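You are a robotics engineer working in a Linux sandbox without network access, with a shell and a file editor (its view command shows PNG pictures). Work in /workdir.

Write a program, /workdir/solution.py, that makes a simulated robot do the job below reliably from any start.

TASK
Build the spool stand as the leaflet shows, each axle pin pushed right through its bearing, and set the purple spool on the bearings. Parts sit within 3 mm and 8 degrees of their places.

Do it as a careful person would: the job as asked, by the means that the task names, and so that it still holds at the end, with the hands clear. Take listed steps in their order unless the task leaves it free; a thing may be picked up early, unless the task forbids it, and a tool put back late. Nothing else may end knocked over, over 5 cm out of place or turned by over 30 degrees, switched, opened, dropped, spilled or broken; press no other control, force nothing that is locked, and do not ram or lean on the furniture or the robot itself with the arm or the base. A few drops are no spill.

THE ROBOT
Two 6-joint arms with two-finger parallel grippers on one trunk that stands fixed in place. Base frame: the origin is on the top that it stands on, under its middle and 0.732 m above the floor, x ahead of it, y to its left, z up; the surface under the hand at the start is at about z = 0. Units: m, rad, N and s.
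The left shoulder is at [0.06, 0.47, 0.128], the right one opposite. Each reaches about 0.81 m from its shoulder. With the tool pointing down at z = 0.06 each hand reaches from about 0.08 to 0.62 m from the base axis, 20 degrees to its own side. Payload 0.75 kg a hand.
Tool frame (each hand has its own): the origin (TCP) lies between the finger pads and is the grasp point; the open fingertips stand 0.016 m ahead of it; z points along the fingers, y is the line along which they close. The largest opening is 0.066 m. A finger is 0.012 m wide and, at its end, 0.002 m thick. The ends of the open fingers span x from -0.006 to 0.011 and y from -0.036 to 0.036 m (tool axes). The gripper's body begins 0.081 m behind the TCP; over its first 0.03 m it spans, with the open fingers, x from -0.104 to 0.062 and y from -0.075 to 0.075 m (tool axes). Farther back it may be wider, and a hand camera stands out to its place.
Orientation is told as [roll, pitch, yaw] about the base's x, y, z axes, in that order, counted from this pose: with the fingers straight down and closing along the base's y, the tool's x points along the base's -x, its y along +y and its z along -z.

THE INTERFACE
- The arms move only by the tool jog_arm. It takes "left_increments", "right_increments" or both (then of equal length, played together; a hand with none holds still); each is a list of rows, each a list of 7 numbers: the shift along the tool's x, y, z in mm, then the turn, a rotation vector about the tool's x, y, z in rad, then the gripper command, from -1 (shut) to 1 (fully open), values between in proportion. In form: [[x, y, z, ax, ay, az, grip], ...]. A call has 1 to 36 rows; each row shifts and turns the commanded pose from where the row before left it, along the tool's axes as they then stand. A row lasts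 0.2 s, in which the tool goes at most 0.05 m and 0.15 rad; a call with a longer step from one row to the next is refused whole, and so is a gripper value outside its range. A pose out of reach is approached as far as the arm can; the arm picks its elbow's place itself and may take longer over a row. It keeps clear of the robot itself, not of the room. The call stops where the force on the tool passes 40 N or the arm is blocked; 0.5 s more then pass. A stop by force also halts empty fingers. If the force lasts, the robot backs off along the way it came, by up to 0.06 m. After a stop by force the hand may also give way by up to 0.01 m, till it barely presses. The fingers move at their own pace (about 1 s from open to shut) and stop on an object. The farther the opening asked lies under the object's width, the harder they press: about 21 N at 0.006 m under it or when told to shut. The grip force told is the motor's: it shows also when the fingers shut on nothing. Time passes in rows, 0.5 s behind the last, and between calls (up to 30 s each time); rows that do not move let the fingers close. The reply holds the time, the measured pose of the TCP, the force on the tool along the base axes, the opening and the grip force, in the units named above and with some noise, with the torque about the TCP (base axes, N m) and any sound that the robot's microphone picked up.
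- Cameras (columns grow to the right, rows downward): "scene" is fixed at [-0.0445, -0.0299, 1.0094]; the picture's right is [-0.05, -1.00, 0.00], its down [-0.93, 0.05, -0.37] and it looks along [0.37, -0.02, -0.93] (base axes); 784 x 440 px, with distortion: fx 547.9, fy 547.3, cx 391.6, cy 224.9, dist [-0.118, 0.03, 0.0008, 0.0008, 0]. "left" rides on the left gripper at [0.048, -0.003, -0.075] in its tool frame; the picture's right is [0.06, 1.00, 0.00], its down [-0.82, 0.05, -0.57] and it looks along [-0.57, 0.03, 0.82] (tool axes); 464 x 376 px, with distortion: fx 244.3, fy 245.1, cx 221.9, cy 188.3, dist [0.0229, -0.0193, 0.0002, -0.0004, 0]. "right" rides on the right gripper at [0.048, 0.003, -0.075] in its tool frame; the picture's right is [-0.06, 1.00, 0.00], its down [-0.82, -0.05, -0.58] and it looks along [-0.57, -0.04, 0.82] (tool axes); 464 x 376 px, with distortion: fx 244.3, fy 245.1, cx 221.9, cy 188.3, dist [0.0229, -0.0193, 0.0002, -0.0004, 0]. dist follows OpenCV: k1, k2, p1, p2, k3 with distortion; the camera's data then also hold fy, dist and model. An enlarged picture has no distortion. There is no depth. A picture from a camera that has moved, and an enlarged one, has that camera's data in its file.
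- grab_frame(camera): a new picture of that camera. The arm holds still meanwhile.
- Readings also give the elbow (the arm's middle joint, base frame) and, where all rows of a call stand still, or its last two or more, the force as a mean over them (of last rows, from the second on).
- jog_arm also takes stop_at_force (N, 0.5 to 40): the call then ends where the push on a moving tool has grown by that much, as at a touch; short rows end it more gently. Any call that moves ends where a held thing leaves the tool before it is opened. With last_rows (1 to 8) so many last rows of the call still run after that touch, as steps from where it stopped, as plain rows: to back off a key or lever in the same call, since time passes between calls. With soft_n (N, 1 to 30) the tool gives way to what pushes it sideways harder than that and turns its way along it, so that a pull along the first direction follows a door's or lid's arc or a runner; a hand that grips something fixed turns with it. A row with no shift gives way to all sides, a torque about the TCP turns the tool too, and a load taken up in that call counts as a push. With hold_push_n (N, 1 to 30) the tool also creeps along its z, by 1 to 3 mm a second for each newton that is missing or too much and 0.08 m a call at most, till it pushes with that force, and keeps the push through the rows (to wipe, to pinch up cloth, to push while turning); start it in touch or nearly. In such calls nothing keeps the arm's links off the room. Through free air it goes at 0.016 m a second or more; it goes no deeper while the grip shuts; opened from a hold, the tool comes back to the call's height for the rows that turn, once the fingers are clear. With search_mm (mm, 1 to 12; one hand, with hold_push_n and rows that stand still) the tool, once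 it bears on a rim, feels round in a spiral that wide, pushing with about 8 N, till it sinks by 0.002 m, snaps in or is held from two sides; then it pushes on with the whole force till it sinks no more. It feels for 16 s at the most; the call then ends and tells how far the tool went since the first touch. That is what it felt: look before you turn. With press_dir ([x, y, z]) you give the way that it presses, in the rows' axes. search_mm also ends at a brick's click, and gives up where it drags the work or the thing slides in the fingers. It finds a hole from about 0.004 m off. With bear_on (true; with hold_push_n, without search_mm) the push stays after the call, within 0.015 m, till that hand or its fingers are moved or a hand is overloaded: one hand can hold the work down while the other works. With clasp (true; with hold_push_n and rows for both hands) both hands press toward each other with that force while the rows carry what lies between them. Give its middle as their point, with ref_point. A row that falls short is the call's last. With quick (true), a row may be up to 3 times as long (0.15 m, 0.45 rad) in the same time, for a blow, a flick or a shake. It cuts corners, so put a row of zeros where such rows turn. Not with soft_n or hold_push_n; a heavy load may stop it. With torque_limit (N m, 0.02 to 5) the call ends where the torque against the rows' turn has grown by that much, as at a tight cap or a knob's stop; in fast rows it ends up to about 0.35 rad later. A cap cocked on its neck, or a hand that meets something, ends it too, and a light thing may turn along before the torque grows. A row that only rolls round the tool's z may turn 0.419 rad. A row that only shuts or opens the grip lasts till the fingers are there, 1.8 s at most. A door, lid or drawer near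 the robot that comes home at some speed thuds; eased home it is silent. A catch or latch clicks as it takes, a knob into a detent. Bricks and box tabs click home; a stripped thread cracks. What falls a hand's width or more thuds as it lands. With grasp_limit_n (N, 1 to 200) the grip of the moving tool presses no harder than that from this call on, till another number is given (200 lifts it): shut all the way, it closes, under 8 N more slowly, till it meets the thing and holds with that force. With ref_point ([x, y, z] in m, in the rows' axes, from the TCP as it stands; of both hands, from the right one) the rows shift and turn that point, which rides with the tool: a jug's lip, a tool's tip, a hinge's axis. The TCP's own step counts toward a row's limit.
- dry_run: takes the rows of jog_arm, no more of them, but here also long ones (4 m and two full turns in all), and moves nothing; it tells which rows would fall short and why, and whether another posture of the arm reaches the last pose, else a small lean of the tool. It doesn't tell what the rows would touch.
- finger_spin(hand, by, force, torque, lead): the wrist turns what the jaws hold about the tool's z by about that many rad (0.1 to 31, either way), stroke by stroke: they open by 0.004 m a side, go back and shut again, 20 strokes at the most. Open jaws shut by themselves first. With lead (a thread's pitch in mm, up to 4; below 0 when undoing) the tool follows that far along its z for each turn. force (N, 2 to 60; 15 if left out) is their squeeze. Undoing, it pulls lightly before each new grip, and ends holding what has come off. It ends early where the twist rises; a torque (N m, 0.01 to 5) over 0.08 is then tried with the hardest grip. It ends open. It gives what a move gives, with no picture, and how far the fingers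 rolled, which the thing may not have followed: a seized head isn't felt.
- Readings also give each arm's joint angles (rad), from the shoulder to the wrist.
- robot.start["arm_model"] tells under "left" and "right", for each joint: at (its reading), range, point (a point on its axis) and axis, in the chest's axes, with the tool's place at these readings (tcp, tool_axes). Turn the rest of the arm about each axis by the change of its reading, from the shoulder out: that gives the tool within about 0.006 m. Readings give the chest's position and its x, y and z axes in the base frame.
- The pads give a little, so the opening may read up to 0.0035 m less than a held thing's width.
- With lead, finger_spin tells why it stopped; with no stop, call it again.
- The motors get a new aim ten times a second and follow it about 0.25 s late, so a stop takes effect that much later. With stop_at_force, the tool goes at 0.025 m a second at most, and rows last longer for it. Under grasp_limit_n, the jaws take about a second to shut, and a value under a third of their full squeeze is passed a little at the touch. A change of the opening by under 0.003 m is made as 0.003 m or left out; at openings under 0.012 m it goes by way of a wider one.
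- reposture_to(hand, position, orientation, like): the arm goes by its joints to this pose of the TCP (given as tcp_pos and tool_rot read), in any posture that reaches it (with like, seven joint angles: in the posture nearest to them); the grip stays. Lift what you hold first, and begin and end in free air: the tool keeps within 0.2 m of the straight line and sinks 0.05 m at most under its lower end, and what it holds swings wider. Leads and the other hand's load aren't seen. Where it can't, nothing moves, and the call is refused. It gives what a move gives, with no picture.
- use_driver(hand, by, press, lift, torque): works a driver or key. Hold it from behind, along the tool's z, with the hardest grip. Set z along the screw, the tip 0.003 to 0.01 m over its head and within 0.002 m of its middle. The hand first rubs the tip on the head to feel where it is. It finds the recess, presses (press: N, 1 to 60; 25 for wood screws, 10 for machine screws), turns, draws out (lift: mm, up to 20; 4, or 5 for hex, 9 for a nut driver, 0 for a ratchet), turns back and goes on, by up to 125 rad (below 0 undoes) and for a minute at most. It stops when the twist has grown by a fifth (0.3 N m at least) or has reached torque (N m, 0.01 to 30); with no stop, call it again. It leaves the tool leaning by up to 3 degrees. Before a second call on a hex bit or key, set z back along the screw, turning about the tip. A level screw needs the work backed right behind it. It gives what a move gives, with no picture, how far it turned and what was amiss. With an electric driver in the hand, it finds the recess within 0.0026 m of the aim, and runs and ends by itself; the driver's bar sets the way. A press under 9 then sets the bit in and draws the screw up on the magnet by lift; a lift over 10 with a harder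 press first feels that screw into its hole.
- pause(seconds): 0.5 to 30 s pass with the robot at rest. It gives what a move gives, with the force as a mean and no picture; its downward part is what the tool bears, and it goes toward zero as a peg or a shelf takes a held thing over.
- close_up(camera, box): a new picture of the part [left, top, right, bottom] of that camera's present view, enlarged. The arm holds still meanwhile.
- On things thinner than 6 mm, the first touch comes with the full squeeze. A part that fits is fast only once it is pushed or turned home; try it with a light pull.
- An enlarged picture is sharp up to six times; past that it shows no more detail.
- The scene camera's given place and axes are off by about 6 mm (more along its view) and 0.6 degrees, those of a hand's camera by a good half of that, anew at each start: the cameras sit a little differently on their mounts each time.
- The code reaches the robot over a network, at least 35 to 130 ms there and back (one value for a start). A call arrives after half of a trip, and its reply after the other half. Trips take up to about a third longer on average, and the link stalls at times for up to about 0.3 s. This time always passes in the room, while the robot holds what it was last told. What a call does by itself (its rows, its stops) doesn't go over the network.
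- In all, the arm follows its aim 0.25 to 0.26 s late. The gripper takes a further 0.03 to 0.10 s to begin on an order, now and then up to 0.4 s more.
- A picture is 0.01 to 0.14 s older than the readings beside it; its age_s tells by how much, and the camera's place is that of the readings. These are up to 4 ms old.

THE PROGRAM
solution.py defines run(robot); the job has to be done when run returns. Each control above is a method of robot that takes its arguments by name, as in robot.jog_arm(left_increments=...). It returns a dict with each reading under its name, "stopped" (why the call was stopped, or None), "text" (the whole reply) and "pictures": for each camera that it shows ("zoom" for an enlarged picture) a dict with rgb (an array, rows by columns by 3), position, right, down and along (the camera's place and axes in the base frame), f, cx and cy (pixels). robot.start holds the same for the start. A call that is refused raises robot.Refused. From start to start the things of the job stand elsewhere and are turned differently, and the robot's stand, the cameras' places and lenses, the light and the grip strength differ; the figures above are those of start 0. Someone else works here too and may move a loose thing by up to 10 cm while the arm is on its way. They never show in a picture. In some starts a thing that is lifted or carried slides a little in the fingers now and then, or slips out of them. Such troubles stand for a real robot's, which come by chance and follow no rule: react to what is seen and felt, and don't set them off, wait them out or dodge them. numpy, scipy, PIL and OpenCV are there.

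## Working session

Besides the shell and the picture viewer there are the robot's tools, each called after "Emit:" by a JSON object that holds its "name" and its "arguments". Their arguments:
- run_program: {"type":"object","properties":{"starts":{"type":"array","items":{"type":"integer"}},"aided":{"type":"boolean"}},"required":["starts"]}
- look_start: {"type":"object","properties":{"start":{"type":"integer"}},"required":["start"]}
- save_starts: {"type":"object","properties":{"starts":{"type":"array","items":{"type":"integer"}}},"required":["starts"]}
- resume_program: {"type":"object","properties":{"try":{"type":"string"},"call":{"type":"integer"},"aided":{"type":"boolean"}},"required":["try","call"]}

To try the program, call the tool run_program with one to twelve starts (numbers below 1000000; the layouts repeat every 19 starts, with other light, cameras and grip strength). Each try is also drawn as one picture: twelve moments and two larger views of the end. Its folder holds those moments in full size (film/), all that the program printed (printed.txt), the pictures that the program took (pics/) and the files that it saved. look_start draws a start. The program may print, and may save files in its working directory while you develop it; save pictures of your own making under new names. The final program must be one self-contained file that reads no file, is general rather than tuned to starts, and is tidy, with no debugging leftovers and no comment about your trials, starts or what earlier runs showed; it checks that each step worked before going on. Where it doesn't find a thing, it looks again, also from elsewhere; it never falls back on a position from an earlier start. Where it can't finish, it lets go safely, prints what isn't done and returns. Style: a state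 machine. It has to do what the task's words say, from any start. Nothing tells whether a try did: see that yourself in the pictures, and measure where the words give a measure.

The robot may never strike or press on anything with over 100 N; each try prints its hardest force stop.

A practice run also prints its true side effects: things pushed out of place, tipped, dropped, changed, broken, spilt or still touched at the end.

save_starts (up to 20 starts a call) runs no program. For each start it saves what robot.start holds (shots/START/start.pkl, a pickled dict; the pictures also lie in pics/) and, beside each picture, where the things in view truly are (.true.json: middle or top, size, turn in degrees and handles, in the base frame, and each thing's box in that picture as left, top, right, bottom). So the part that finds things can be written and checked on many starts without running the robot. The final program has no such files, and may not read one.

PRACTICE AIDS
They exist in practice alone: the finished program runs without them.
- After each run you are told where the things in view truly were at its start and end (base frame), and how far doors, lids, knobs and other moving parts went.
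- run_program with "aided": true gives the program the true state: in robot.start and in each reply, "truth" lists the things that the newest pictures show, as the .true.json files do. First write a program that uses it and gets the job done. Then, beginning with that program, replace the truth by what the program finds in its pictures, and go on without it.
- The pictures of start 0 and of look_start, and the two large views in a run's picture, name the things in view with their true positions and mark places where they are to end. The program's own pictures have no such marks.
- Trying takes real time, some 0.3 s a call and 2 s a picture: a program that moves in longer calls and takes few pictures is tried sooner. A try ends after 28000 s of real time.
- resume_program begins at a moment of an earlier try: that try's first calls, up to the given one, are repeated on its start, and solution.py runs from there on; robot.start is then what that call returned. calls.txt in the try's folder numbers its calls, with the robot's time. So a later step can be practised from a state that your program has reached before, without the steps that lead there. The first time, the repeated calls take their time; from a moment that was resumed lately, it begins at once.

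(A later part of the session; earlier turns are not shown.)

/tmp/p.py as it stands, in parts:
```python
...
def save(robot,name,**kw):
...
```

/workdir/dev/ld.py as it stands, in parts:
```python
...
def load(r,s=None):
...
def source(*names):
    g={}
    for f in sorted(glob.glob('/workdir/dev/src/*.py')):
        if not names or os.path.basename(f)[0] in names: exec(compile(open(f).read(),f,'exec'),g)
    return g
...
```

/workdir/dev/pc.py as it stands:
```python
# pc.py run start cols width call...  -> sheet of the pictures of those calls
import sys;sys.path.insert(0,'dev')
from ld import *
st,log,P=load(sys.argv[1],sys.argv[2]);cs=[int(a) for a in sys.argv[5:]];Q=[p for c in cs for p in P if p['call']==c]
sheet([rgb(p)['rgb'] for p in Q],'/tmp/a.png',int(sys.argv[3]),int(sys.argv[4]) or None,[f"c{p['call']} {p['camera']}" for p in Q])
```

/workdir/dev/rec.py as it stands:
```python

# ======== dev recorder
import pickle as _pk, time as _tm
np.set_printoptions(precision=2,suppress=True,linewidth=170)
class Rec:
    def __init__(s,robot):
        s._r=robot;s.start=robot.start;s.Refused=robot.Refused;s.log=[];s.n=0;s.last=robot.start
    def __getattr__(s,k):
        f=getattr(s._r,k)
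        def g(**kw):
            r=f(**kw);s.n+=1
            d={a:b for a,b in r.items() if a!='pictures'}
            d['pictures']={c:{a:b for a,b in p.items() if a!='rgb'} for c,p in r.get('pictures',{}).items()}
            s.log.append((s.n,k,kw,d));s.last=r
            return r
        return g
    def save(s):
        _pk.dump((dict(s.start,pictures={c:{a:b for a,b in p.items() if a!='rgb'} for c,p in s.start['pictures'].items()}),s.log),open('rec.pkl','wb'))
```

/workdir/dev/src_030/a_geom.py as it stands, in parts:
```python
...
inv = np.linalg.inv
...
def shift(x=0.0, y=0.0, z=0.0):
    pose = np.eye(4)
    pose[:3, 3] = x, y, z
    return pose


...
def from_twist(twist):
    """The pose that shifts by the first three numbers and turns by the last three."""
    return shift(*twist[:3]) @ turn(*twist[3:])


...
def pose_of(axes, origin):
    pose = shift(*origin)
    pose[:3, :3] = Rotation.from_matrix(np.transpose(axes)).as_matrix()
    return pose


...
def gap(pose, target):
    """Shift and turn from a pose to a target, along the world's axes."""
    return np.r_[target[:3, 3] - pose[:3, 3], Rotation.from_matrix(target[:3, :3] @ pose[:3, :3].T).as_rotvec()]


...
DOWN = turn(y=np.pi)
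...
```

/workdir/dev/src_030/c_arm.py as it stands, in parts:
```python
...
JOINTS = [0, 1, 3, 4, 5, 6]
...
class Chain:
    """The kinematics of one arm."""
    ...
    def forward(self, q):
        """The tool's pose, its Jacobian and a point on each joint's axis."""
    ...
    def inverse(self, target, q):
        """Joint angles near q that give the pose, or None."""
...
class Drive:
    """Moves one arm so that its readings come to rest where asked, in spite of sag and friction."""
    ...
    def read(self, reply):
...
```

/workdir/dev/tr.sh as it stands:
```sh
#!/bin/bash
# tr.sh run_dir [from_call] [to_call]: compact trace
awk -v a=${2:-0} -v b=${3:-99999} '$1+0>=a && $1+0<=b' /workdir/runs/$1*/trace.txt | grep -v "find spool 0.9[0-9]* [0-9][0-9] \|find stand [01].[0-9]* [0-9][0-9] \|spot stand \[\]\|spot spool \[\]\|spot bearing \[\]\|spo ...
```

```bash
cd /workdir; export OMP_NUM_THREADS=1; for a in "035_start209 114 180" "035_start209 400 430" "035_start206 137 162" "035_start220 228 261" "035_start201 337 352"; do echo "== $a"; dev/tr.sh $a | grep -v "settle\|find stand\|find spool" | cut -c1-130; done; dev/tr.sh 035_start206 280 382 | grep "pin in hand\| go " | cut -c1-110
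```

```text
== 035_start209 114 180
114 SEARCH left t 
116 rack [336.6 367.64 9 ]
176 spot bearing [(385, 218, 20, 0)]
177 LOCATE left t 
180 spot bearing [(383, 219, 20, 0)]
180 find bearing 0.7 105 at [383 218.9 20.2 1 -1.8 -0.2] moved [0.1 0.3 0.2 1 -1.8 -0.2]
180 GRASP left t 
== 035_start209 400 430
400 SEARCH right t 
402 rack [348.46 359.43 9 ]
403 spot pin [(293, -36, 17, -135)]
404 LOCATE right t 
410 spot pin [(280, -17, 31, 'up')]
414 spot pin [(280, -15, 31, 'up')]
415 SEARCH right t 
417 spot pin [(294, -37, 17, -135)]
418 spot pin [(292, -36, 17, -135)]
419 spot pin [(293, -37, 17, -135)]
421 spot pin [(282, -3, 17, 15), (359, -1, 17, -15), (270, 263, 23, 'up')]
422 LOCATE left t 
426 spot pin [(271, 261, 17, -90)]
426 find pin 0.99 168 at [270.9 261.6 17.3 2.9 2.6 -90.3] moved [-0.2 -0.1 0.8 0.2 3.5 -0.3]
427 LOCATE left t 
430 spot pin [(269, 260, 17, -90)]
430 find pin 1.0 182 at [269.1 260.5 18.1 -1.2 -1 -90.5] moved [-0 0.1 1.5 -0.1 -1.4 -0.4]
430 GRASP left t 
== 035_start206 137 162
137 go [0.1 -0.1 -0.3 -0.1 -0.2 0.1] w 14.0 [2.2 -5.4 -0.7]
137 RELAY left t 209.2
142 go [-0.3 2.2 -6.4 0.5 0.1 0 ] w 14.0 [-9.2 19.1 -1.9]
143 grip 32 -> 31.8
145 LOCATE right t 
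156 SEARCH right t 
158 spot pin [(293, -106, 17, 180), (320, 266, 17, -90), (321, 318, 17, -90), (320, 214, 17, -90)]
159 LOCATE right t 
162 spot pin [(295, -107, 17, 180)]
162 find pin 1.0 181 at [295 -107.3 17.2 1.7 1.2 -178.8] moved [-0 0 0.7 -0.8 1.1 1.2]
162 GRASP right t 
== 035_start220 228 261
228 LOCATE left t 
239 SEARCH left t 
241 spot pin [(268, 94, 17, -165)]
242 LOCATE left t 
245 spot pin [(269, 95, 17, -105)]
245 find pin 1.0 177 at [269.1 95.4 17.2 0.2 1.3 -98 ] moved [-0.2 0.2 0.6 -0.8 0.9 7 ]
246 LOCATE left t 
250 spot pin [(268, 93, 17, -105)]
250 find pin 1.0 179 at [268.2 93.5 17.1 -0.3 0.6 -98 ] moved [-0.2 0.1 0.5 -0.6 0.1 7 ]
250 GRASP left t 
254 grip 0 -> 14.1
255 go [0.2 1.1 1.5 0.1 -0.1 0.1] w 14.1 [5.7 -12.2 0.2]
255 RELAY left t 448.7
255 !! Trouble('no free place to lay the part down')
255 RECOVER left t 448.7
256 grip 0 -> 14.1
257 go [0.7 0.4 0.9 0.1 -0.1 0.1] w 14.1 [2.7 -6.5 0.3]
258 RELAY left t 
258 !! Trouble('no free place to lay the part down')
258 RECOVER left t 
259 grip 0 -> 14.1
260 go [0.7 -0.2 0.9 0.1 -0.1 0.1] w 14.1 [0 -0.7 -1 ]
261 PUT_BACK left t 
== 035_start201 337 352
337 LOCATE left t 
347 SEARCH left t 
349 spot pin [(333, -63, 23, 'up'), (405, -63, 23, 'up'), (285, 304, 17, -75), (406, 17, 23, 'up')]
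350 LOCATE left t 
283 pin in hand [-0.1 -8.2 -3.5] tip at hole [-0.2 -13.3 4 ] [0.1 0.5 -0.1]
289 pin in hand [-0.1 -8.2 -3.5] tip at hole [-1 -3.4 0.2] [-0.3 0.1 -0.1]
294 pin in hand [-0.1 -8.2 -3.6] tip at hole [-0.7 -2.2 0.6] [0.4 -0 -0.1]
297 pin in hand [-0.1 -8.2 -3.5] tip at hole [-1 -4.1 -0.3] [0.2 -0 -0.1]
298 go [-0.7 -1.5 -0.1 -0.2 -0 0.3] w 14.0 [8.8 -5.8 0.3]
301 pin in hand [-0.1 -8.2 -3.6] tip at hole [-1 1.8 0.7] [-0.3 -0.1 -0.4]
306 pin in hand [-0.1 -8.2 -3.6] tip at hole [-1.2 -2.7 2.2] [-0.4 -0.3 0.2]
310 pin in hand [-0.1 -8.2 -3.5] tip at hole [-0.6 -3.9 1 ] [0.4 0.2 -0.2]
311 go [-2 -2.6 -0.6 -0.1 -0 0 ] w 14.0 [6.6 -3.5 2 ]
315 pin in hand [-0.1 -8.1 -3.5] tip at hole [-3 0.1 0.4] [-1 0.2 0.7]
320 pin in hand [-0.1 -8.2 -3.5] tip at hole [-1 -3 -0.7] [0.7 0.2 0.2]
326 pin in hand [-0.1 -8.2 -3.4] tip at hole [-1.1 -3.5 -1.1] [-0.6 0.3 0.1]
330 pin in hand [-0.1 -8.2 -3.4] tip at hole [-1 -3.4 -1.2] [0.1 0.1 0.1]
331 go [1.9 -1 -1.4 -0.2 -0.1 -0.2] w 14.0 [-5.3 3 -2.6]
335 pin in hand [-0.1 -8.2 -3.7] tip at hole [-1 2 -1.3] [-0.3 0.7 0.3]
340 pin in hand [-0.1 -8.2 -3.6] tip at hole [-2.3 -3.5 0.4] [1 -0.5 -0.2]
344 pin in hand [-0.1 -8.2 -3.7] tip at hole [-2.5 -1.9 0.3] [-0.2 0.4 0.2]
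348 pin in hand [-0.1 -8.2 -3.5] tip at hole [-2.2 -4.3 0.4] [-0.1 0.5 -0 ]
349 go [1.3 -1 -0.7 -0 -0.2 0 ] w 14.0 [-2.1 2.4 -2.7]
353 pin in hand [-0.1 -8.2 -3.6] tip at hole [-1.1 1.7 0.6] [-1.2 0.2 0.9]
359 pin in hand [-0.1 -8.2 -3.5] tip at hole [0 -2.5 0.4] [-0.5 0.4 0.3]
365 pin in hand [-0.1 -8.2 -3.5] tip at hole [0 -4 0.6] [-0.8 0.3 0 ]
371 pin in hand [-0.1 -8.2 -3.4] tip at hole [0.4 -3.9 0.1] [-0.5 0.1 0.4]
372 go [0.4 -0.3 0.2 0 -0.1 0.1] w 14.0 [6.8 -5.4 -0.6]
374 pin in hand [-0.1 -8.1 -3.7] tip at hole [0.5 2.6 0 ] [-0.8 -0 -0.2]
```

```bash
cd /workdir; export OMP_NUM_THREADS=1; dev/tr.sh 035_start206 280 353 | grep -v "find pin" | cut -c1-120 | head -60; dev/tr.sh 035_start206 137 156; python dev/pc.py 035 209 2 600 116 402;  cp /tmp/a.png /tmp/b.png; python dev/pc.py 035 206 2 600 145 157; python - <<'E'
from PIL import Image
a=Image.open('/tmp/b.png');b=Image.open('/tmp/a.png');W=Image.new('RGB',(a.width,a.height+b.height));W.paste(a,(0,0));W.paste(b,(0,a.height));W.save('/tmp/c.png')
E
```

```text
280 bear [7.5 7.5 17.5] [6.03, 7.21, 17.28] [389 -14.6 14.7]
280 INSERT_PIN left t 466.4
283 find stand 0.99 494 at [367.4 25.8 8.9 0 0.2 0.5] moved [-0.1 -0.3 -0.1 0 0.2 -0.2]
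283 pin in hand [-0.1 -8.2 -3.5] tip at hole [-0.2 -13.3 4 ] [0.1 0.5 -0.1]
287 settle True [0.2 -0 -0.3 0 0.2 0.1] q [0.72 0.49 1.56 0.38 0.87 2.09]
289 find stand 1.0 620 at [367.4 25.7 9.2 -0.1 0.1 0.5] moved [-0 -0.1 0.2 -0.1 0.1 0 ]
289 pin in hand [-0.1 -8.2 -3.5] tip at hole [-1 -3.4 0.2] [-0.3 0.1 -0.1]
292 settle True [0.3 1.2 0.2 0.7 -0 0.1] q [0.71 0.49 1.57 0.4 0.86 2.07]
294 find stand 0.99 631 at [367.4 25.4 9 -0.1 0.1 0.5] moved [-0 -0.4 0 -0.1 0.1 0 ]
294 pin in hand [-0.1 -8.2 -3.6] tip at hole [-0.7 -2.2 0.6] [0.4 -0 -0.1]
295 settle True [0.2 -1.1 0.4 -0 -0 0.1] q [0.71 0.49 1.57 0.39 0.86 2.08]
297 find stand 0.98 602 at [367.2 25.6 9.2 -0 0 0.5] moved [-0.1 0.2 0.2 -0 0 -0 ]
297 pin in hand [-0.1 -8.2 -3.5] tip at hole [-1 -4.1 -0.3] [0.2 -0 -0.1]
298 go [-0.7 -1.5 -0.1 -0.2 -0 0.3] w 14.0 [8.8 -5.8 0.3]
299 settle True [-0.4 -0.8 -0.4 0.1 -0.1 0.4] q [0.72 0.5 1.54 0.38 0.88 2.09]
301 find stand 0.99 594 at [367.5 25.3 9.2 0.1 0 0.3] moved [0.3 -0.2 0.2 0.1 0 -0.1]
301 pin in hand [-0.1 -8.2 -3.6] tip at hole [-1 1.8 0.7] [-0.3 -0.1 -0.4]
304 settle True [-0.1 0.5 -0.5 -0.5 -0.5 -0.1] q [0.72 0.49 1.55 0.38 0.88 2.1 ]
306 find stand 0.98 629 at [367.6 25.2 8.9 -0.1 0.1 0.3] moved [0 -0.1 -0.1 -0.1 0.1 -0 ]
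306 pin in hand [-0.1 -8.2 -3.6] tip at hole [-1.2 -2.7 2.2] [-0.4 -0.3 0.2]
308 settle True [0.4 -0.7 0.3 0.2 0.2 0.1] q [0.71 0.49 1.57 0.39 0.86 2.07]
310 find stand 0.99 615 at [367.3 25.2 9 -0.1 0.1 0.3] moved [-0.2 -0.1 0 -0.1 0.1 -0 ]
310 pin in hand [-0.1 -8.2 -3.5] tip at hole [-0.6 -3.9 1 ] [0.4 0.2 -0.2]
311 go [-2 -2.6 -0.6 -0.1 -0 0 ] w 14.0 [6.6 -3.5 2 ]
313 settle False [-1.9 -2.6 0.7 -0.3 0.2 -0.6] q [0.72 0.5 1.54 0.37 0.87 2.11]
315 find stand 0.99 597 at [367.6 25.2 9 -0.1 0 0.2] moved [0.2 0 0 -0.1 0 -0.1]
315 pin in hand [-0.1 -8.1 -3.5] tip at hole [-3 0.1 0.4] [-1 0.2 0.7]
318 settle True [-0.1 0.2 -0 0.2 0.2 -0.2] q [0.71 0.49 1.57 0.4 0.84 2.07]
320 find stand 0.98 620 at [367.4 25 9 -0.1 0 0.2] moved [-0.2 -0.2 0 -0.1 0 -0 ]
320 pin in hand [-0.1 -8.2 -3.5] tip at hole [-1 -3 -0.7] [0.7 0.2 0.2]
324 settle True [-0.1 -0.4 -0 -0.6 0.2 -0.1] q [0.72 0.49 1.56 0.37 0.86 2.1 ]
326 find stand 1.0 606 at [367.6 25.1 9.2 -0 0 0.2] moved [0.2 0 0.2 -0 0 0 ]
326 pin in hand [-0.1 -8.2 -3.4] tip at hole [-1.1 -3.5 -1.1] [-0.6 0.3 0.1]
328 settle True [0.3 -0.2 0.6 0.1 0 -0.2] q [0.72 0.49 1.56 0.39 0.86 2.09]
330 find stand 0.99 607 at [367.5 24.9 9 -0.1 0 0.2] moved [-0.1 -0.2 0 -0.1 0 0 ]
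330 pin in hand [-0.1 -8.2 -3.4] tip at hole [-1 -3.4 -1.2] [0.1 0.1 0.1]
331 go [1.9 -1 -1.4 -0.2 -0.1 -0.2] w 14.0 [-5.3 3 -2.6]
333 settle True [0 -1 0.4 0.3 0.6 -0.3] q [0.73 0.5 1.56 0.38 0.85 2.1 ]
335 find stand 0.98 587 at [367.6 25.1 8.8 -0.1 0 0.2] moved [0.1 0.2 -0.2 -0.1 0 -0.1]
335 pin in hand [-0.1 -8.2 -3.7] tip at hole [-1 2 -1.3] [-0.3 0.7 0.3]
338 settle True [-0.6 -0.3 -0 0.6 -0.4 0.3] q [0.7 0.5 1.56 0.42 0.86 2.05]
340 find stand 0.99 609 at [367.7 24.9 8.9 -0 0.1 0.1] moved [0.1 -0.2 -0.1 -0 0.1 -0 ]
340 pin in hand [-0.1 -8.2 -3.6] tip at hole [-2.3 -3.5 0.4] [1 -0.5 -0.2]
342 settle True [-0.1 1.1 -0 0.1 0.4 -0.2] q [0.72 0.49 1.56 0.39 0.86 2.08]
344 find stand 0.99 622 at [367.7 25 9 -0.1 0.1 0.1] moved [0 0.1 -0 -0.1 0.1 -0 ]
344 pin in hand [-0.1 -8.2 -3.7] tip at hole [-2.5 -1.9 0.3] [-0.2 0.4 0.2]
346 settle True [-0.1 -1.1 -0.5 -0.5 0.6 -0.1] q [0.72 0.49 1.56 0.38 0.86 2.09]
348 find stand 0.99 595 at [367.8 24.9 9.1 -0.1 0 0.1] moved [0 -0 0.1 -0.1 0 0.1]
348 pin in hand [-0.1 -8.2 -3.5] tip at hole [-2.2 -4.3 0.4] [-0.1 0.5 -0 ]
349 go [1.3 -1 -0.7 -0 -0.2 0 ] w 14.0 [-2.1 2.4 -2.7]
351 settle True [0.7 -0.9 -0.7 -0.6 0.2 -0.7] q [0.73 0.5 1.54 0.36 0.87 2.13]
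353 find stand 0.98 572 at [368.2 24.7 9 -0.1 -0 -0.2] moved [0.4 -0.3 0 -0.1 -0 -0.4]
353 pin in hand [-0.1 -8.2 -3.6] tip at hole [-1.1 1.7 0.6] [-1.2 0.2 0.9]
137 go [0.1 -0.1 -0.3 -0.1 -0.2 0.1] w 14.0 [2.2 -5.4 -0.7]
137 RELAY left t 209.2
141 settle True [0.8 0.1 -0.6 0.2 -0.2 0 ] q [1.16 0.75 1.02 0.05 1.36 2.71]
142 go [-0.3 2.2 -6.4 0.5 0.1 0 ] w 14.0 [-9.2 19.1 -1.9]
143 grip 32 -> 31.8
145 find spool 1.0 47 at [376.5 -240.1 79 0 0 -71.2] moved [-0.6 0.4 0 0 0 -1.2]
145 LOCATE right t 
156 find spool 1.0 47 at [376.7 -240.1 79 0 -0 -71.1] moved [-0.5 0.4 0 0 -0 -1.1]
156 SEARCH right t 
```

View /tmp/c.png

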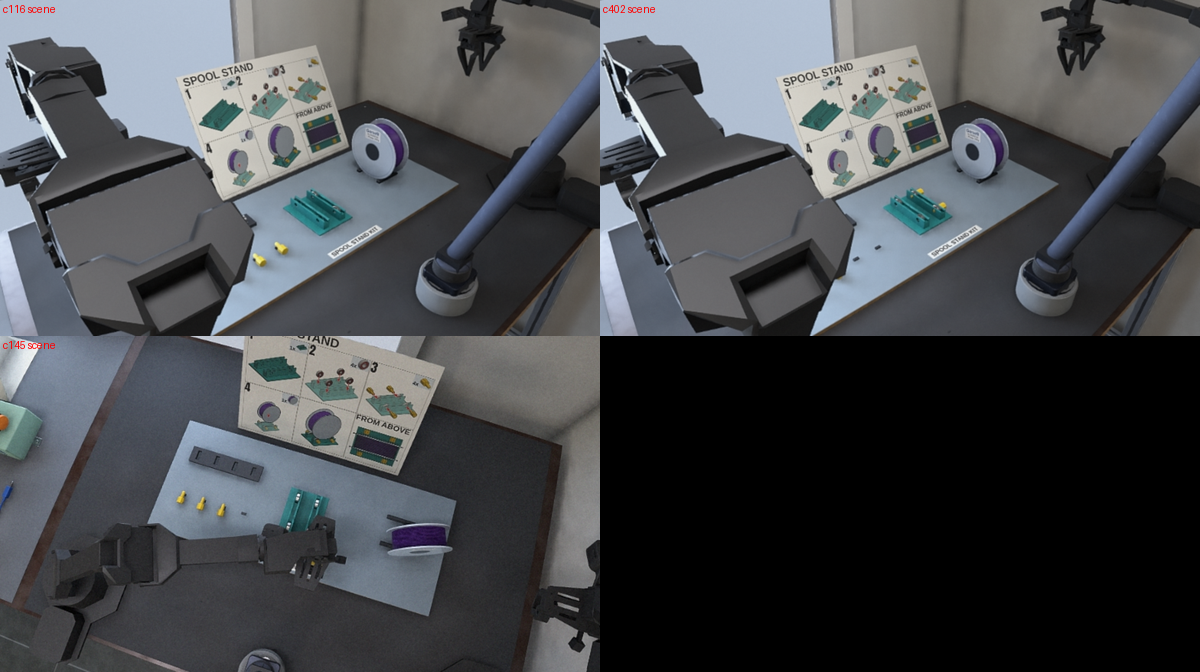

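```bash
cd /workdir; export OMP_NUM_THREADS=1; cat > /tmp/d.py <<'E'
import sys;sys.path.insert(0,'/workdir/dev')
from ld import *
g=source();globals().update({k:v for k,v in g.items() if k[0]!='_'})
for d in sorted(glob.glob('/workdir/runs/035_start*')):
    st,log=pickle.load(open(d+'/rec.pkl','rb'));D={}
    hs={n:Drive.__new__(Drive) for n in('left','right')};mt={}
    for n,h in hs.items():
        h.name=n;h.chain=Chain(st,n);h.read(st);p=st['pictures'][n];mt[n]=inv(h.chain.forward(h.q)[0])@pose_of([p['right'],p['down'],p['along']],np.array(p['position'])*1e3)
    prev=None
    for e in log:
        if e[1]=='jog_arm':
            prev=[k for k in e[2] if 'increments' in k][0].split('_')[0];hs[prev].read(e[3]);rows=e[2][prev+'_increments']
        elif e[1]=='grab_frame' and e[2]['camera']==prev:
            p=e[3]['pictures'][prev];h=hs[prev];q=h.chain.inverse(pose_of([p['right'],p['down'],p['along']],np.array(p['position'])*1e3)@inv(mt[prev]),h.q)
            D.setdefault(prev,[]).append((q-h.q)*1e3)
            if '206' in d and 286<e[0]<330: print(e[0],((q-h.q)*1e3).round(1),gap(h.chain.forward(h.q)[0],h.chain.forward(q)[0])[:3].round(1))
            prev=None
    print(d[-8:],*[f'{n} mean {np.mean(v,0).round(1)} sd {np.std(v,0).round(1)}' for n,v in D.items()])
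E
python /tmp/d.py; python dev/pc.py 035 206 3 400 147 148 151 152 154 155 158
```

```text
start201 right mean [ 1.6 -1.4  2.5 -1.6 -1.5  2.3] sd [1.2 1.6 2.6 1.3 1.6 1.7] left mean [ 0.7 -2.   3.7  0.7 -2.4  0.2] sd [1.3 1.7 3.1 2.  2.6 2.9]
start202 right mean [ 0.6 -1.7  4.2 -0.4 -3.5  0.1] sd [0.9 1.4 2.4 1.4 1.5 2. ] left mean [ 2.   0.3 -0.5 -1.1 -0.1  1.9] sd [1.1 1.6 2.2 1.7 1.1 2.4]
start204 right mean [-1.   3.6 -7.1 -0.2  4.1 -0.3] sd [1.2 3.6 6.5 1.  3.4 1.8] left mean [-2.1  0.9 -1.4  1.3  0.7 -1.9] sd [1.7 1.7 2.3 1.1 1.5 2.2]
288 [-2.5 -0.1 -1.2 -0.5  1.  -2.4] [1.1 0.8 0.3]
293 [-2.1  1.2 -3.4 -1.1  3.3 -1. ] [1.1 0.5 0.3]
296 [-1.7  0.3 -2.6 -2.9  2.2 -0. ] [1.1 0.6 0.4]
300 [-2.3  0.3 -2.3 -0.7  1.8 -1.9] [1.1 0.6 0.5]
305 [-2.3  0.2 -1.3 -0.9  0.8 -2.7] [1.1 0.7 0.2]
309 [-2.1  0.5 -1.6 -0.2  1.9 -2.8] [0.8 0.6 0.1]
314 [-2.2  0.7 -2.6 -1.9  3.1 -1.3] [1.  0.8 0.3]
319 [-1.8  0.5 -2.  -0.7  2.8 -2.2] [0.7 0.5 0.3]
325 [-2.   0.5 -3.2 -2.4  3.2 -0.2] [1.1 0.6 0.5]
329 [-2.1  0.7 -2.5 -0.8  1.9 -2.3] [1.1 0.5 0.4]
start206 right mean [-0.4  4.9 -8.4  0.1  3.9 -0.6] sd [1.5 3.4 6.1 1.1 3.6 2. ] left mean [-1.9 -0.  -1.1 -0.8  1.5 -2.2] sd [1.1 1.5 2.4 1.5 1.7 1.9]
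start207 right mean [-0.6  2.2 -4.7  0.8  2.  -2.2] sd [0.8 1.4 1.9 1.1 1.4 1.3] left mean [-0.8 -0.1  1.7 -0.7 -1.4 -0.2] sd [1.  0.8 1.3 1.5 1.4 1.8]
start209 right mean [ 1.5  1.1 -2.7 -1.5  0.9  3.1] sd [1.  1.5 2.4 2.2 1.8 2.2] left mean [-0.6 -1.5  2.8  1.5 -2.4 -1.3] sd [1.3 1.2 1.7 2.2 1.5 3. ]
start214 right mean [ 1.6 -1.5  2.1  1.1 -0.4 -0.7] sd [0.6 1.  1.8 1.4 1.3 1.5] left mean [ 1.8 -2.   2.5 -1.2 -0.6  2.2] sd [2.4 2.4 4.2 2.5 3.9 3.7]
start220 right mean [-1.9 -0.6  1.5  2.8  1.7 -2.9] sd [1.7 1.7 2.7 1.8 2.8 2.2] left mean [ 0.9  2.6 -7.   0.7  6.8  0.3] sd [1.6 2.9 5.6 5.  3.9 5.9]
start221 right mean [-2.  -0.8  1.8 -0.7  0.1 -1.9] sd [1.2 3.  5.6 1.3 2.7 2.1] left mean [ 0.2  0.7 -1.6  0.7 -0.3 -0.5] sd [1.4 1.8 3.1 1.6 1.3 2.3]
start233 right mean [-0.6  1.4 -4.1 -3.   2.7  1.6] sd [0.6 1.1 2.2 2.  2.  1.6] left mean [-1.3  0.1 -0.6  0.7  0.2 -1.2] sd [0.8 1.1 1.7 1.1 1.3 1.5]
start236 right mean [ 1.1 -0.3  0.7  2.2 -0.2  0. ] sd [1.1 0.7 1.  1.8 1.3 1. ] left mean [ 0.7 -0.9  0.6 -1.2  2.6  2.1] sd [1.5 1.5 2.3 3.4 1.7 2.8]
_start45 right mean [ 1.7  1.4 -2.2 -0.1 -1.1  2.1] sd [1.  1.3 2.4 1.3 1.2 1.6] left mean [-0.4 -1.4  2.7 -0.6 -1.7  0.1] sd [0.9 0.9 1.3 2.1 1.7 2.4]
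```

View /tmp/a.png

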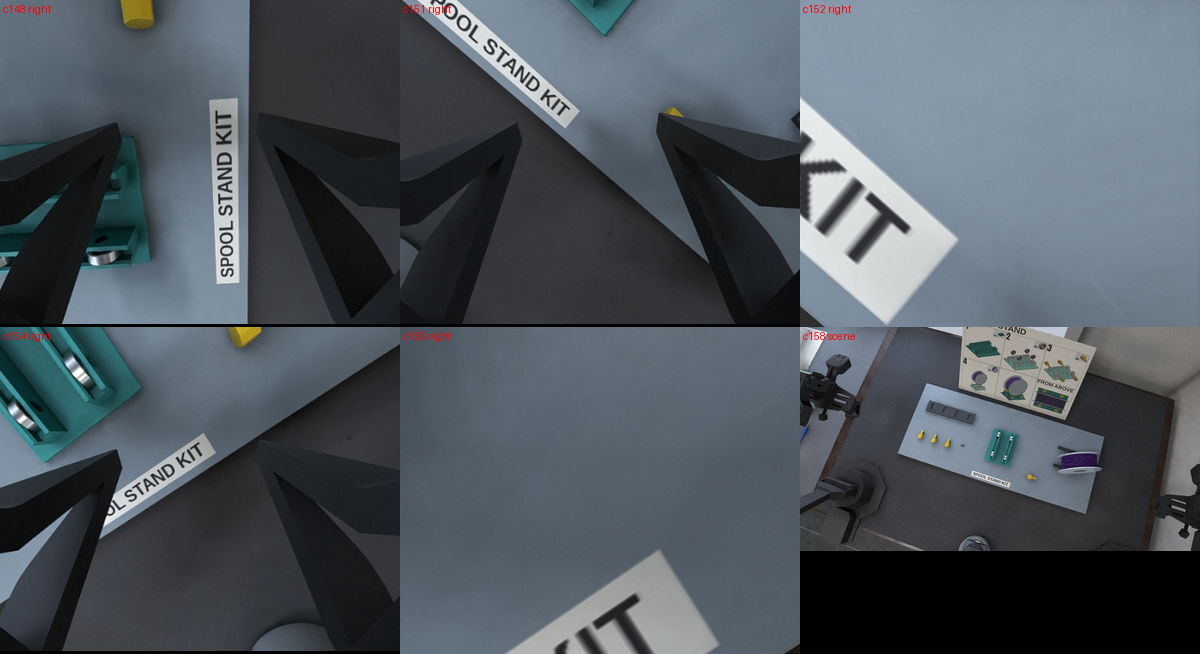

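```bash
cd /workdir; export OMP_NUM_THREADS=1; cat > /tmp/d.py <<'E'
import sys;sys.path.insert(0,'/workdir/dev')
from ld import *
from scipy.optimize import least_squares
g=source();globals().update({k:v for k,v in g.items() if k[0]!='_'})
def tcp(r,n):
    pose = shift(*np.array(r[n + "_tcp_pos"]) * 1e3);pose[:3, :3] = Rotation.from_euler("xyz", r[n + "_tool_rot"]).as_matrix() @ DOWN[:3, :3];return pose
cam=lambda p:pose_of([p['right'],p['down'],p['along']],np.array(p['position'])*1e3)
first=True
for d in sorted(glob.glob('/workdir/runs/035_start*'))[:8]:
    st,log=pickle.load(open(d+'/rec.pkl','rb'));D={'left':[],'right':[]};prev=None
    for e in log:
        if e[1]=='jog_arm': prev=[k for k in e[2] if 'increments' in k][0].split('_')[0];last=e[3]
        elif e[1]=='grab_frame' and e[2]['camera']==prev:
            if first: print(list(e[3]),e[3]['text'][:300],{k:v for k,v in e[3]['pictures'][prev].items() if k!='rgb'});first=False
            D[prev].append((tcp(last,prev),cam(e[3]['pictures'][prev]),np.array(last[prev+'_joint angles'])[JOINTS]));prev=None
    for n,L in D.items():
        M0=inv(tcp(st,n))@cam(st['pictures'][n]);ch=Chain(st,n)
        def res(x,full):
            M=M0@from_twist(x[:6]*[1,1,1,1e-3,1e-3,1e-3]);B=shift(*x[6:9]*full)
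            return np.array([gap(B@T,C@inv(M))*[1,1,1,1e3,1e3,1e3] for T,C,q in L])
        o=[f'{d[-3:]} {n[0]} raw {np.sqrt((res(np.zeros(9),0)**2).mean(0)).round(1)}']
        for full in (0,1):
            s=least_squares(lambda x:np.r_[(res(x,full)*[1,1,1,.2,.2,.2]).ravel(),1e-3*x],np.zeros(9),loss='soft_l1');o.append(f'x {s.x[:6+3*full].round(1)} rms {np.sqrt((res(s.x,full)**2).mean(0)).round(1)}')
        print(*o,sep='\n    ')
E
python /tmp/d.py
```

```text
['stopped', 'text', 'taken', 'pictures'] taken {'position': array([ 0.37, -0.06,  0.24]), 'right': array([ 1.  , -0.05, -0.02]), 'down': array([-0.05, -0.97,  0.23]), 'along': array([-0.03, -0.22, -0.97]), 'f': 244.3, 'cx': 221.9, 'cy': 188.3, 'fy': 245.1, 'dist': array([ 0.02, -0.02,  0.  , -0.  ,  0.  ]), 'model': 'radial', 'age_s': 0.029}
201 l raw [0.6 0.4 0.2 1.6 1.1 0.7]
    x [0.3 0.6 0.2 1.5 0.1 0.1] rms [0.4 0.2 0.2 1.1 0.7 0.7]
    x [ 0.1  0.6  0.1  1.5  0.1  0.1 -0.4 -0.  -0.1] rms [0.2 0.2 0.1 1.1 0.7 0.7]
201 r raw [0.8 0.3 0.2 1.3 1.5 0.8]
    x [-0.8 -0.1  0.1 -0.8  0.9  0.8] rms [0.3 0.4 0.1 1.1 0.8 0.7]
    x [-0.7  0.3  0.4 -0.8  0.9  0.8 -0.3  0.5  0.1] rms [0.2 0.2 0.1 1.1 0.8 0.7]
202 l raw [0.7 0.6 0.1 0.5 0.9 1. ]
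    x [ 0.8 -0.2 -0.2 -0.1 -0.6  0.6] rms [0.3 0.5 0.2 0.5 0.7 0.6]
    x [ 0.7  0.2 -0.3 -0.1 -0.6  0.6 -0.2 -0.6 -0.3] rms [0.2 0.2 0.1 0.5 0.7 0.6]
202 r raw [0.5 0.7 0.5 1.1 1.2 0.7]
    x [-0.4  0.4  0.6  0.3  1.2  0.4] rms [0.4 0.4 0.1 0.9 0.5 0.7]
    x [ 0.4  0.3  0.9  0.3  1.2  0.4 -1.  -0.2  0.3] rms [0.2 0.2 0.1 0.9 0.5 0.7]
204 l raw [0.9 0.5 0.2 0.8 1.1 1.1]
    x [-0.9 -0.1 -0.   0.2  0.7 -0.5] rms [0.4 0.4 0.2 0.8 1.  0.8]
    x [-0.8 -0.3 -0.3  0.2  0.7 -0.5  0.4  0.5 -0.2] rms [0.2 0.2 0.2 0.8 1.  0.8]
204 r raw [1.1 1.1 0.4 0.9 0.9 0.7]
    x [ 0.8 -1.  -0.8 -0.4  0.1  0.2] rms [0.7 0.4 0.2 0.7 1.  0.7]
    x [ 0.1 -1.1 -0.8 -0.4  0.1  0.2  0.9 -0.1  0. ] rms [0.1 0.2 0.2 0.7 1.  0.7]
206 l raw [0.9 0.8 0.3 1.2 1.1 1.1]
    x [-0.9  0.3 -0.2 -0.7 -1.3  0.4] rms [0.3 0.5 0.2 0.7 0.8 0.6]
    x [-0.6 -0.1 -0.6 -0.7 -1.3  0.4  0.3  0.7 -0.3] rms [0.1 0.1 0.1 0.7 0.8 0.6]
206 r raw [1.  1.1 0.3 0.8 1.1 0.8]
    x [ 0.6 -1.2 -0.5 -0.6 -0.3 -0.9] rms [0.8 0.4 0.2 0.6 0.7 0.5]
    x [-0.1 -1.1 -0.2 -0.6 -0.3 -0.9  1.   0.3  0.2] rms [0.2 0.1 0.2 0.6 0.7 0.5]
207 l raw [0.5 0.6 0.5 1.1 1.  0.9]
    x [-0.4 -0.2  0.4 -0.  -0.6 -0.8] rms [0.3 0.5 0.2 1.  0.8 0.7]
    x [-0.4 -0.4  0.2 -0.  -0.6 -0.8  0.1  0.6 -0. ] rms [0.2 0.1 0.2 1.  0.8 0.7]
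207 r raw [0.6 0.9 0.4 1.3 0.9 1.4]
    x [ 0.3 -0.4 -0.7  0.4  0.2 -1.4] rms [0.7 0.5 0.1 1.2 0.8 0.6]
    x [-0.4 -0.4 -0.5  0.4  0.2 -1.4  0.8  0.5  0.1] rms [0.2 0.2 0.1 1.2 0.8 0.6]
209 l raw [0.4 0.4 0.2 2.1 1.  0.7]
    x [-0.3  0.2  0.2  1.4  0.3 -0.2] rms [0.3 0.3 0.2 1.5 1.  0.7]
    x [-0.4  0.2 -0.   1.4  0.3 -0.2 -0.3  0.3 -0.2] rms [0.2 0.2 0.2 1.5 1.  0.7]
209 r raw [0.3 0.8 0.3 1.1 1.4 1. ]
    x [-0.3 -0.4 -0.4 -0.1  0.6  1.2] rms [0.3 0.5 0.2 1.  1.  0.6]
    x [-0.6 -0.1 -0.1 -0.1  0.6  1.2  0.2  0.7  0.1] rms [0.2 0.2 0.2 1.  1.  0.6]
214 l raw [0.9 0.5 0.4 1.8 2.2 1. ]
    x [ 0.4  1.   0.1  1.1 -1.8 -1.4] rms [0.6 0.2 0.2 1.1 0.9 0.6]
    x [ 0.2  1.   0.1  1.1 -1.8 -1.4 -0.6 -0.1 -0. ] rms [0.2 0.1 0.2 1.1 0.9 0.6]
214 r raw [1.1 0.2 0.2 0.9 0.8 1.8]
    x [-1.  -0.1 -0.1  0.4 -0.2 -1.7] rms [0.3 0.6 0.2 0.7 0.6 0.9]
    x [-0.2  0.4  0.6  0.4 -0.2 -1.7 -1.   0.6  0.5] rms [0.2 0.2 0.2 0.7 0.6 0.9]
220 l raw [0.5 0.7 0.5 3.1 3.4 0.7]
    x [ 0.7 -0.3 -0.6 -3.5 -0.8 -0.5] rms [0.2 0.5 0.2 1.4 2.5 0.6]
    x [ 0.6 -0.1 -0.7 -3.5 -0.8 -0.5 -0.  -0.5 -0.2] rms [0.1 0.2 0.2 1.4 2.5 0.6]
220 r raw [0.4 1.  0.2 1.2 3.7 0.8]
    x [ 0.5  0.6  0.4 -0.8 -2.6 -1.5] rms [0.6 0.4 0.2 1.9 1.5 1. ]
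    x [ 1.1  0.1  0.5 -0.8 -2.6 -1.5 -0.7 -0.6  0.3] rms [0.2 0.2 0.2 1.9 1.5 1. ]
```

```bash
cd /workdir; ls; ls dev; wc -l dev/src/*.py; cat dev/mk.sh; cat dev/dbg.py
```

```text
__pycache__
dev
pics
runs
shots
solution.py
start0
an_cal.py
an_cal2.py
an_db.py
an_k.py
basefit.py
calls.py
ck.py
core.py
dbg.py
ed.py
fit0.py
fitfing.py
kin.py
layouts.py
ld.py
lib0.py
mk.sh
mont.py
odd.py
ov.py
p_com.py
p_fing.py
p_k.py
p_t1.py
p_t2.py
p_t3.py
p_t4.py
pc.py
pins.sh
reach.py
rec.py
res.sh
rolls.py
shapefit.py
src
src_018
src_023
src_026
src_030
src_old
sum.sh
t_board.py
t_fing.py
t_first.py
t_free.py
t_plan.py
t_plan2.py
t_push.py
t_scene.py
t_seat.py
t_spool.py
t_watch.py
tr.sh
viz.py
   109 dev/src/a_geom.py
   360 dev/src/b_vision.py
   230 dev/src/b_wshapes.py
   228 dev/src/c_arm.py
    99 dev/src/d_hand.py
   109 dev/src/e_room.py
   877 dev/src/f_job.py
  2012 total
#!/bin/bash
# mk.sh probe.py : sources + recorder + probe -> solution.py
cd /workdir; cat $(ls dev/src/*.py | grep -v "${2:-NONE}") dev/rec.py $1 > solution.py; python3 -m py_compile solution.py

# ======== dev tracing
import functools as _ft, traceback as _tb, os as _os
_LOG=open('trace.txt','w');_R=[None]
def tw(T): return (to_twist(T)*[1,1,1,57.3,57.3,57.3]).round(1)
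def log(*a): print(_R[0].n,*a,file=_LOG,flush=True)
_NM={id(STAND):'stand',id(PIN):'pin',id(PIN_HEAD):'head',id(BEARING):'bearing',id(SPOOL):'spool'}
def _wrap(cls,name,after):
    f=getattr(cls,name)
    @_ft.wraps(f)
    def g(self,*a,**k):
        r=f(self,*a,**k);after(self,r,*a,**k);return r
    setattr(cls,name,g)
_FITS=[]
def _find(s,r,shape,place,*a,**k):
    log('   find',_NM.get(id(shape),'?'),round(float(r.support),2),r.count,'at',tw(r.place),'moved',tw(inv(place)@r.place))
    _FITS.append((_R[0].n,_NM.get(id(shape),'?'),r.pose,s.camera,s.blockers))
_wrap(Look,'find',_find)
_wrap(Look,'spot',lambda s,r,shape,*a,**k: log('   spot',_NM[id(shape)],[(*p[:3,3].round().astype(int).tolist(),'up' if abs(p[2,1])>.7 else round(np.degrees(heading(p)))) for p in r]) if shape not in(STAND,SPOOL) or not r else None)
_wrap(Drive,'settle',lambda s,r,t,*a,**k: log('   settle',r,(gap(s.tip(),t)*[1,1,1,57,57,57]).round(1),'q',s.q))
_wrap(Drive,'bear_down',lambda s,r,f: log('   bear',s.force,_R[0].last.get(s.name+'_mean force'),tw(s.tip())[:3]))
_wrap(Drive,'grip',lambda s,r,o: log('   grip',round(o),'->',round(s.width,1)))
_wrap(Drive,'go',lambda s,r,t,*a,**k: log('   go',(gap(s.tip(),t)*[1,1,1,57,57,57]).round(1),'w',round(s.width,1),s.force) if not k.get('free',True) else None)
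_wrap(Hand,'find_fingers',lambda s,r,v: log('   fingers',r,tw(inv(FINGERTIP)@s.mount@s.tip_in_camera)))
_wrap(Crew,'calibrate',lambda s,r,h: log('  calibrated',h.name,(h.state[:6]*1e3).round(),tw(h.stand)))
_wrap(Hand,'agree',lambda h,r,*a: log('  agreed',h.name,(h.state[:6]*1e3).round(),tw(h.stand)))
_wrap(Crew,'find_cradle',lambda s,r,h: log('  cradle',r is not None and tw(inv(s.room.stand.place)@r)))
_wrap(Job,'see_pin_and_stand',lambda s,r,h: log('  pin in hand',tw(inv(h.held))[:3],'tip at hole',apply(inv(r)@h.tip()@h.held,[0,SHAFT_LENGTH,0]).round(1),tw(inv(r)@h.tip()@h.held)[3:]))
_wrap(Job,'spool_offset',lambda s,r,*a: log('  spool offset',r[1]))
_wrap(Crew,'find_rack',lambda s,r: log('  rack',r))
def _trace(name):
    f=globals()[name]
    def g(*a,**k):
        r=f(*a,**k);log('  ',name,r[0] if isinstance(r,tuple) else r,np.round(getattr(a[0],'shares',0),2));return r
    globals()[name]=g
for _n in('shows_seated_bearing','find_chocks','find_board'): _trace(_n)
import io as _io,types as _ty
_CK={}
class _P(_pk.Pickler):
    def persistent_id(s,o):
        if isinstance(o,Rec): return ('robot',)
        if isinstance(o,np.ndarray): return ('none',) if o.size>100000 else None
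        if isinstance(o,_ty.FunctionType) and o.__name__=='<lambda>': return ('none',)
        if isinstance(o,_ty.MethodType): return ('method',o.__name__)
        if isinstance(o,type) and o.__name__=='Refused': return ('refused',)
        if isinstance(o,(type,Shape)):
            for k,v in globals().items():
                if v is o: return ('g',k)
def _checkpoint(job,name):
    b=_io.BytesIO();_P(b).dump(job.__dict__);_CK.setdefault(_R[0].n,(name,b.getvalue()))
def restore(robot,run,call):
    import glob
    name,b=_pk.load(open(glob.glob(f'/workdir/runs/{run}')[0]+'/ck.pkl','rb'))[call];job=Job.__new__(Job)
    class U(_pk.Unpickler):
        def persistent_load(s,p): return {'robot':lambda:robot,'none':lambda:None,'method':lambda:getattr(job,p[1]),'refused':lambda:robot.Refused,'g':lambda:globals()[p[1]]}[p[0]]()
    job.__dict__.update(U(_io.BytesIO(b)).load());robot.n=call
    return job,getattr(job,name)
def _state(name):
    f=getattr(Job,name)
    @_ft.wraps(f)
    def g(self):
        log(name.upper(),self.hand and self.hand.name,'t',_R[0].last.get('t',''))
        _checkpoint(self,name)
        try: return f(self)
        except Exception as e: log('  !!',repr(e));raise
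    setattr(Job,name,g)
for _n in 'survey get_bearings search choose assign square_pin put_back locate grasp park_spool seat_bearing check_bearing relay insert_pin press_pin hold_stand watch_stand check_pin set_spool check_spool recover topple_pin inspect finish'.split():
    if hasattr(Job,_n): _state(_n)
def run(robot):
    robot=_R[0]=Rec(robot)
    try: main(robot)
    except Exception: log(_tb.format_exc());print(_tb.format_exc()[-900:])
    finally: robot.save();_pk.dump(_CK,open('ck.pkl','wb'));_pk.dump(_FITS,open('fits.pkl','wb'));print('calls',robot.n)
def main(robot):
    Job.MOST_TROUBLES=6;job=Job(robot);job.run(job.survey)
```

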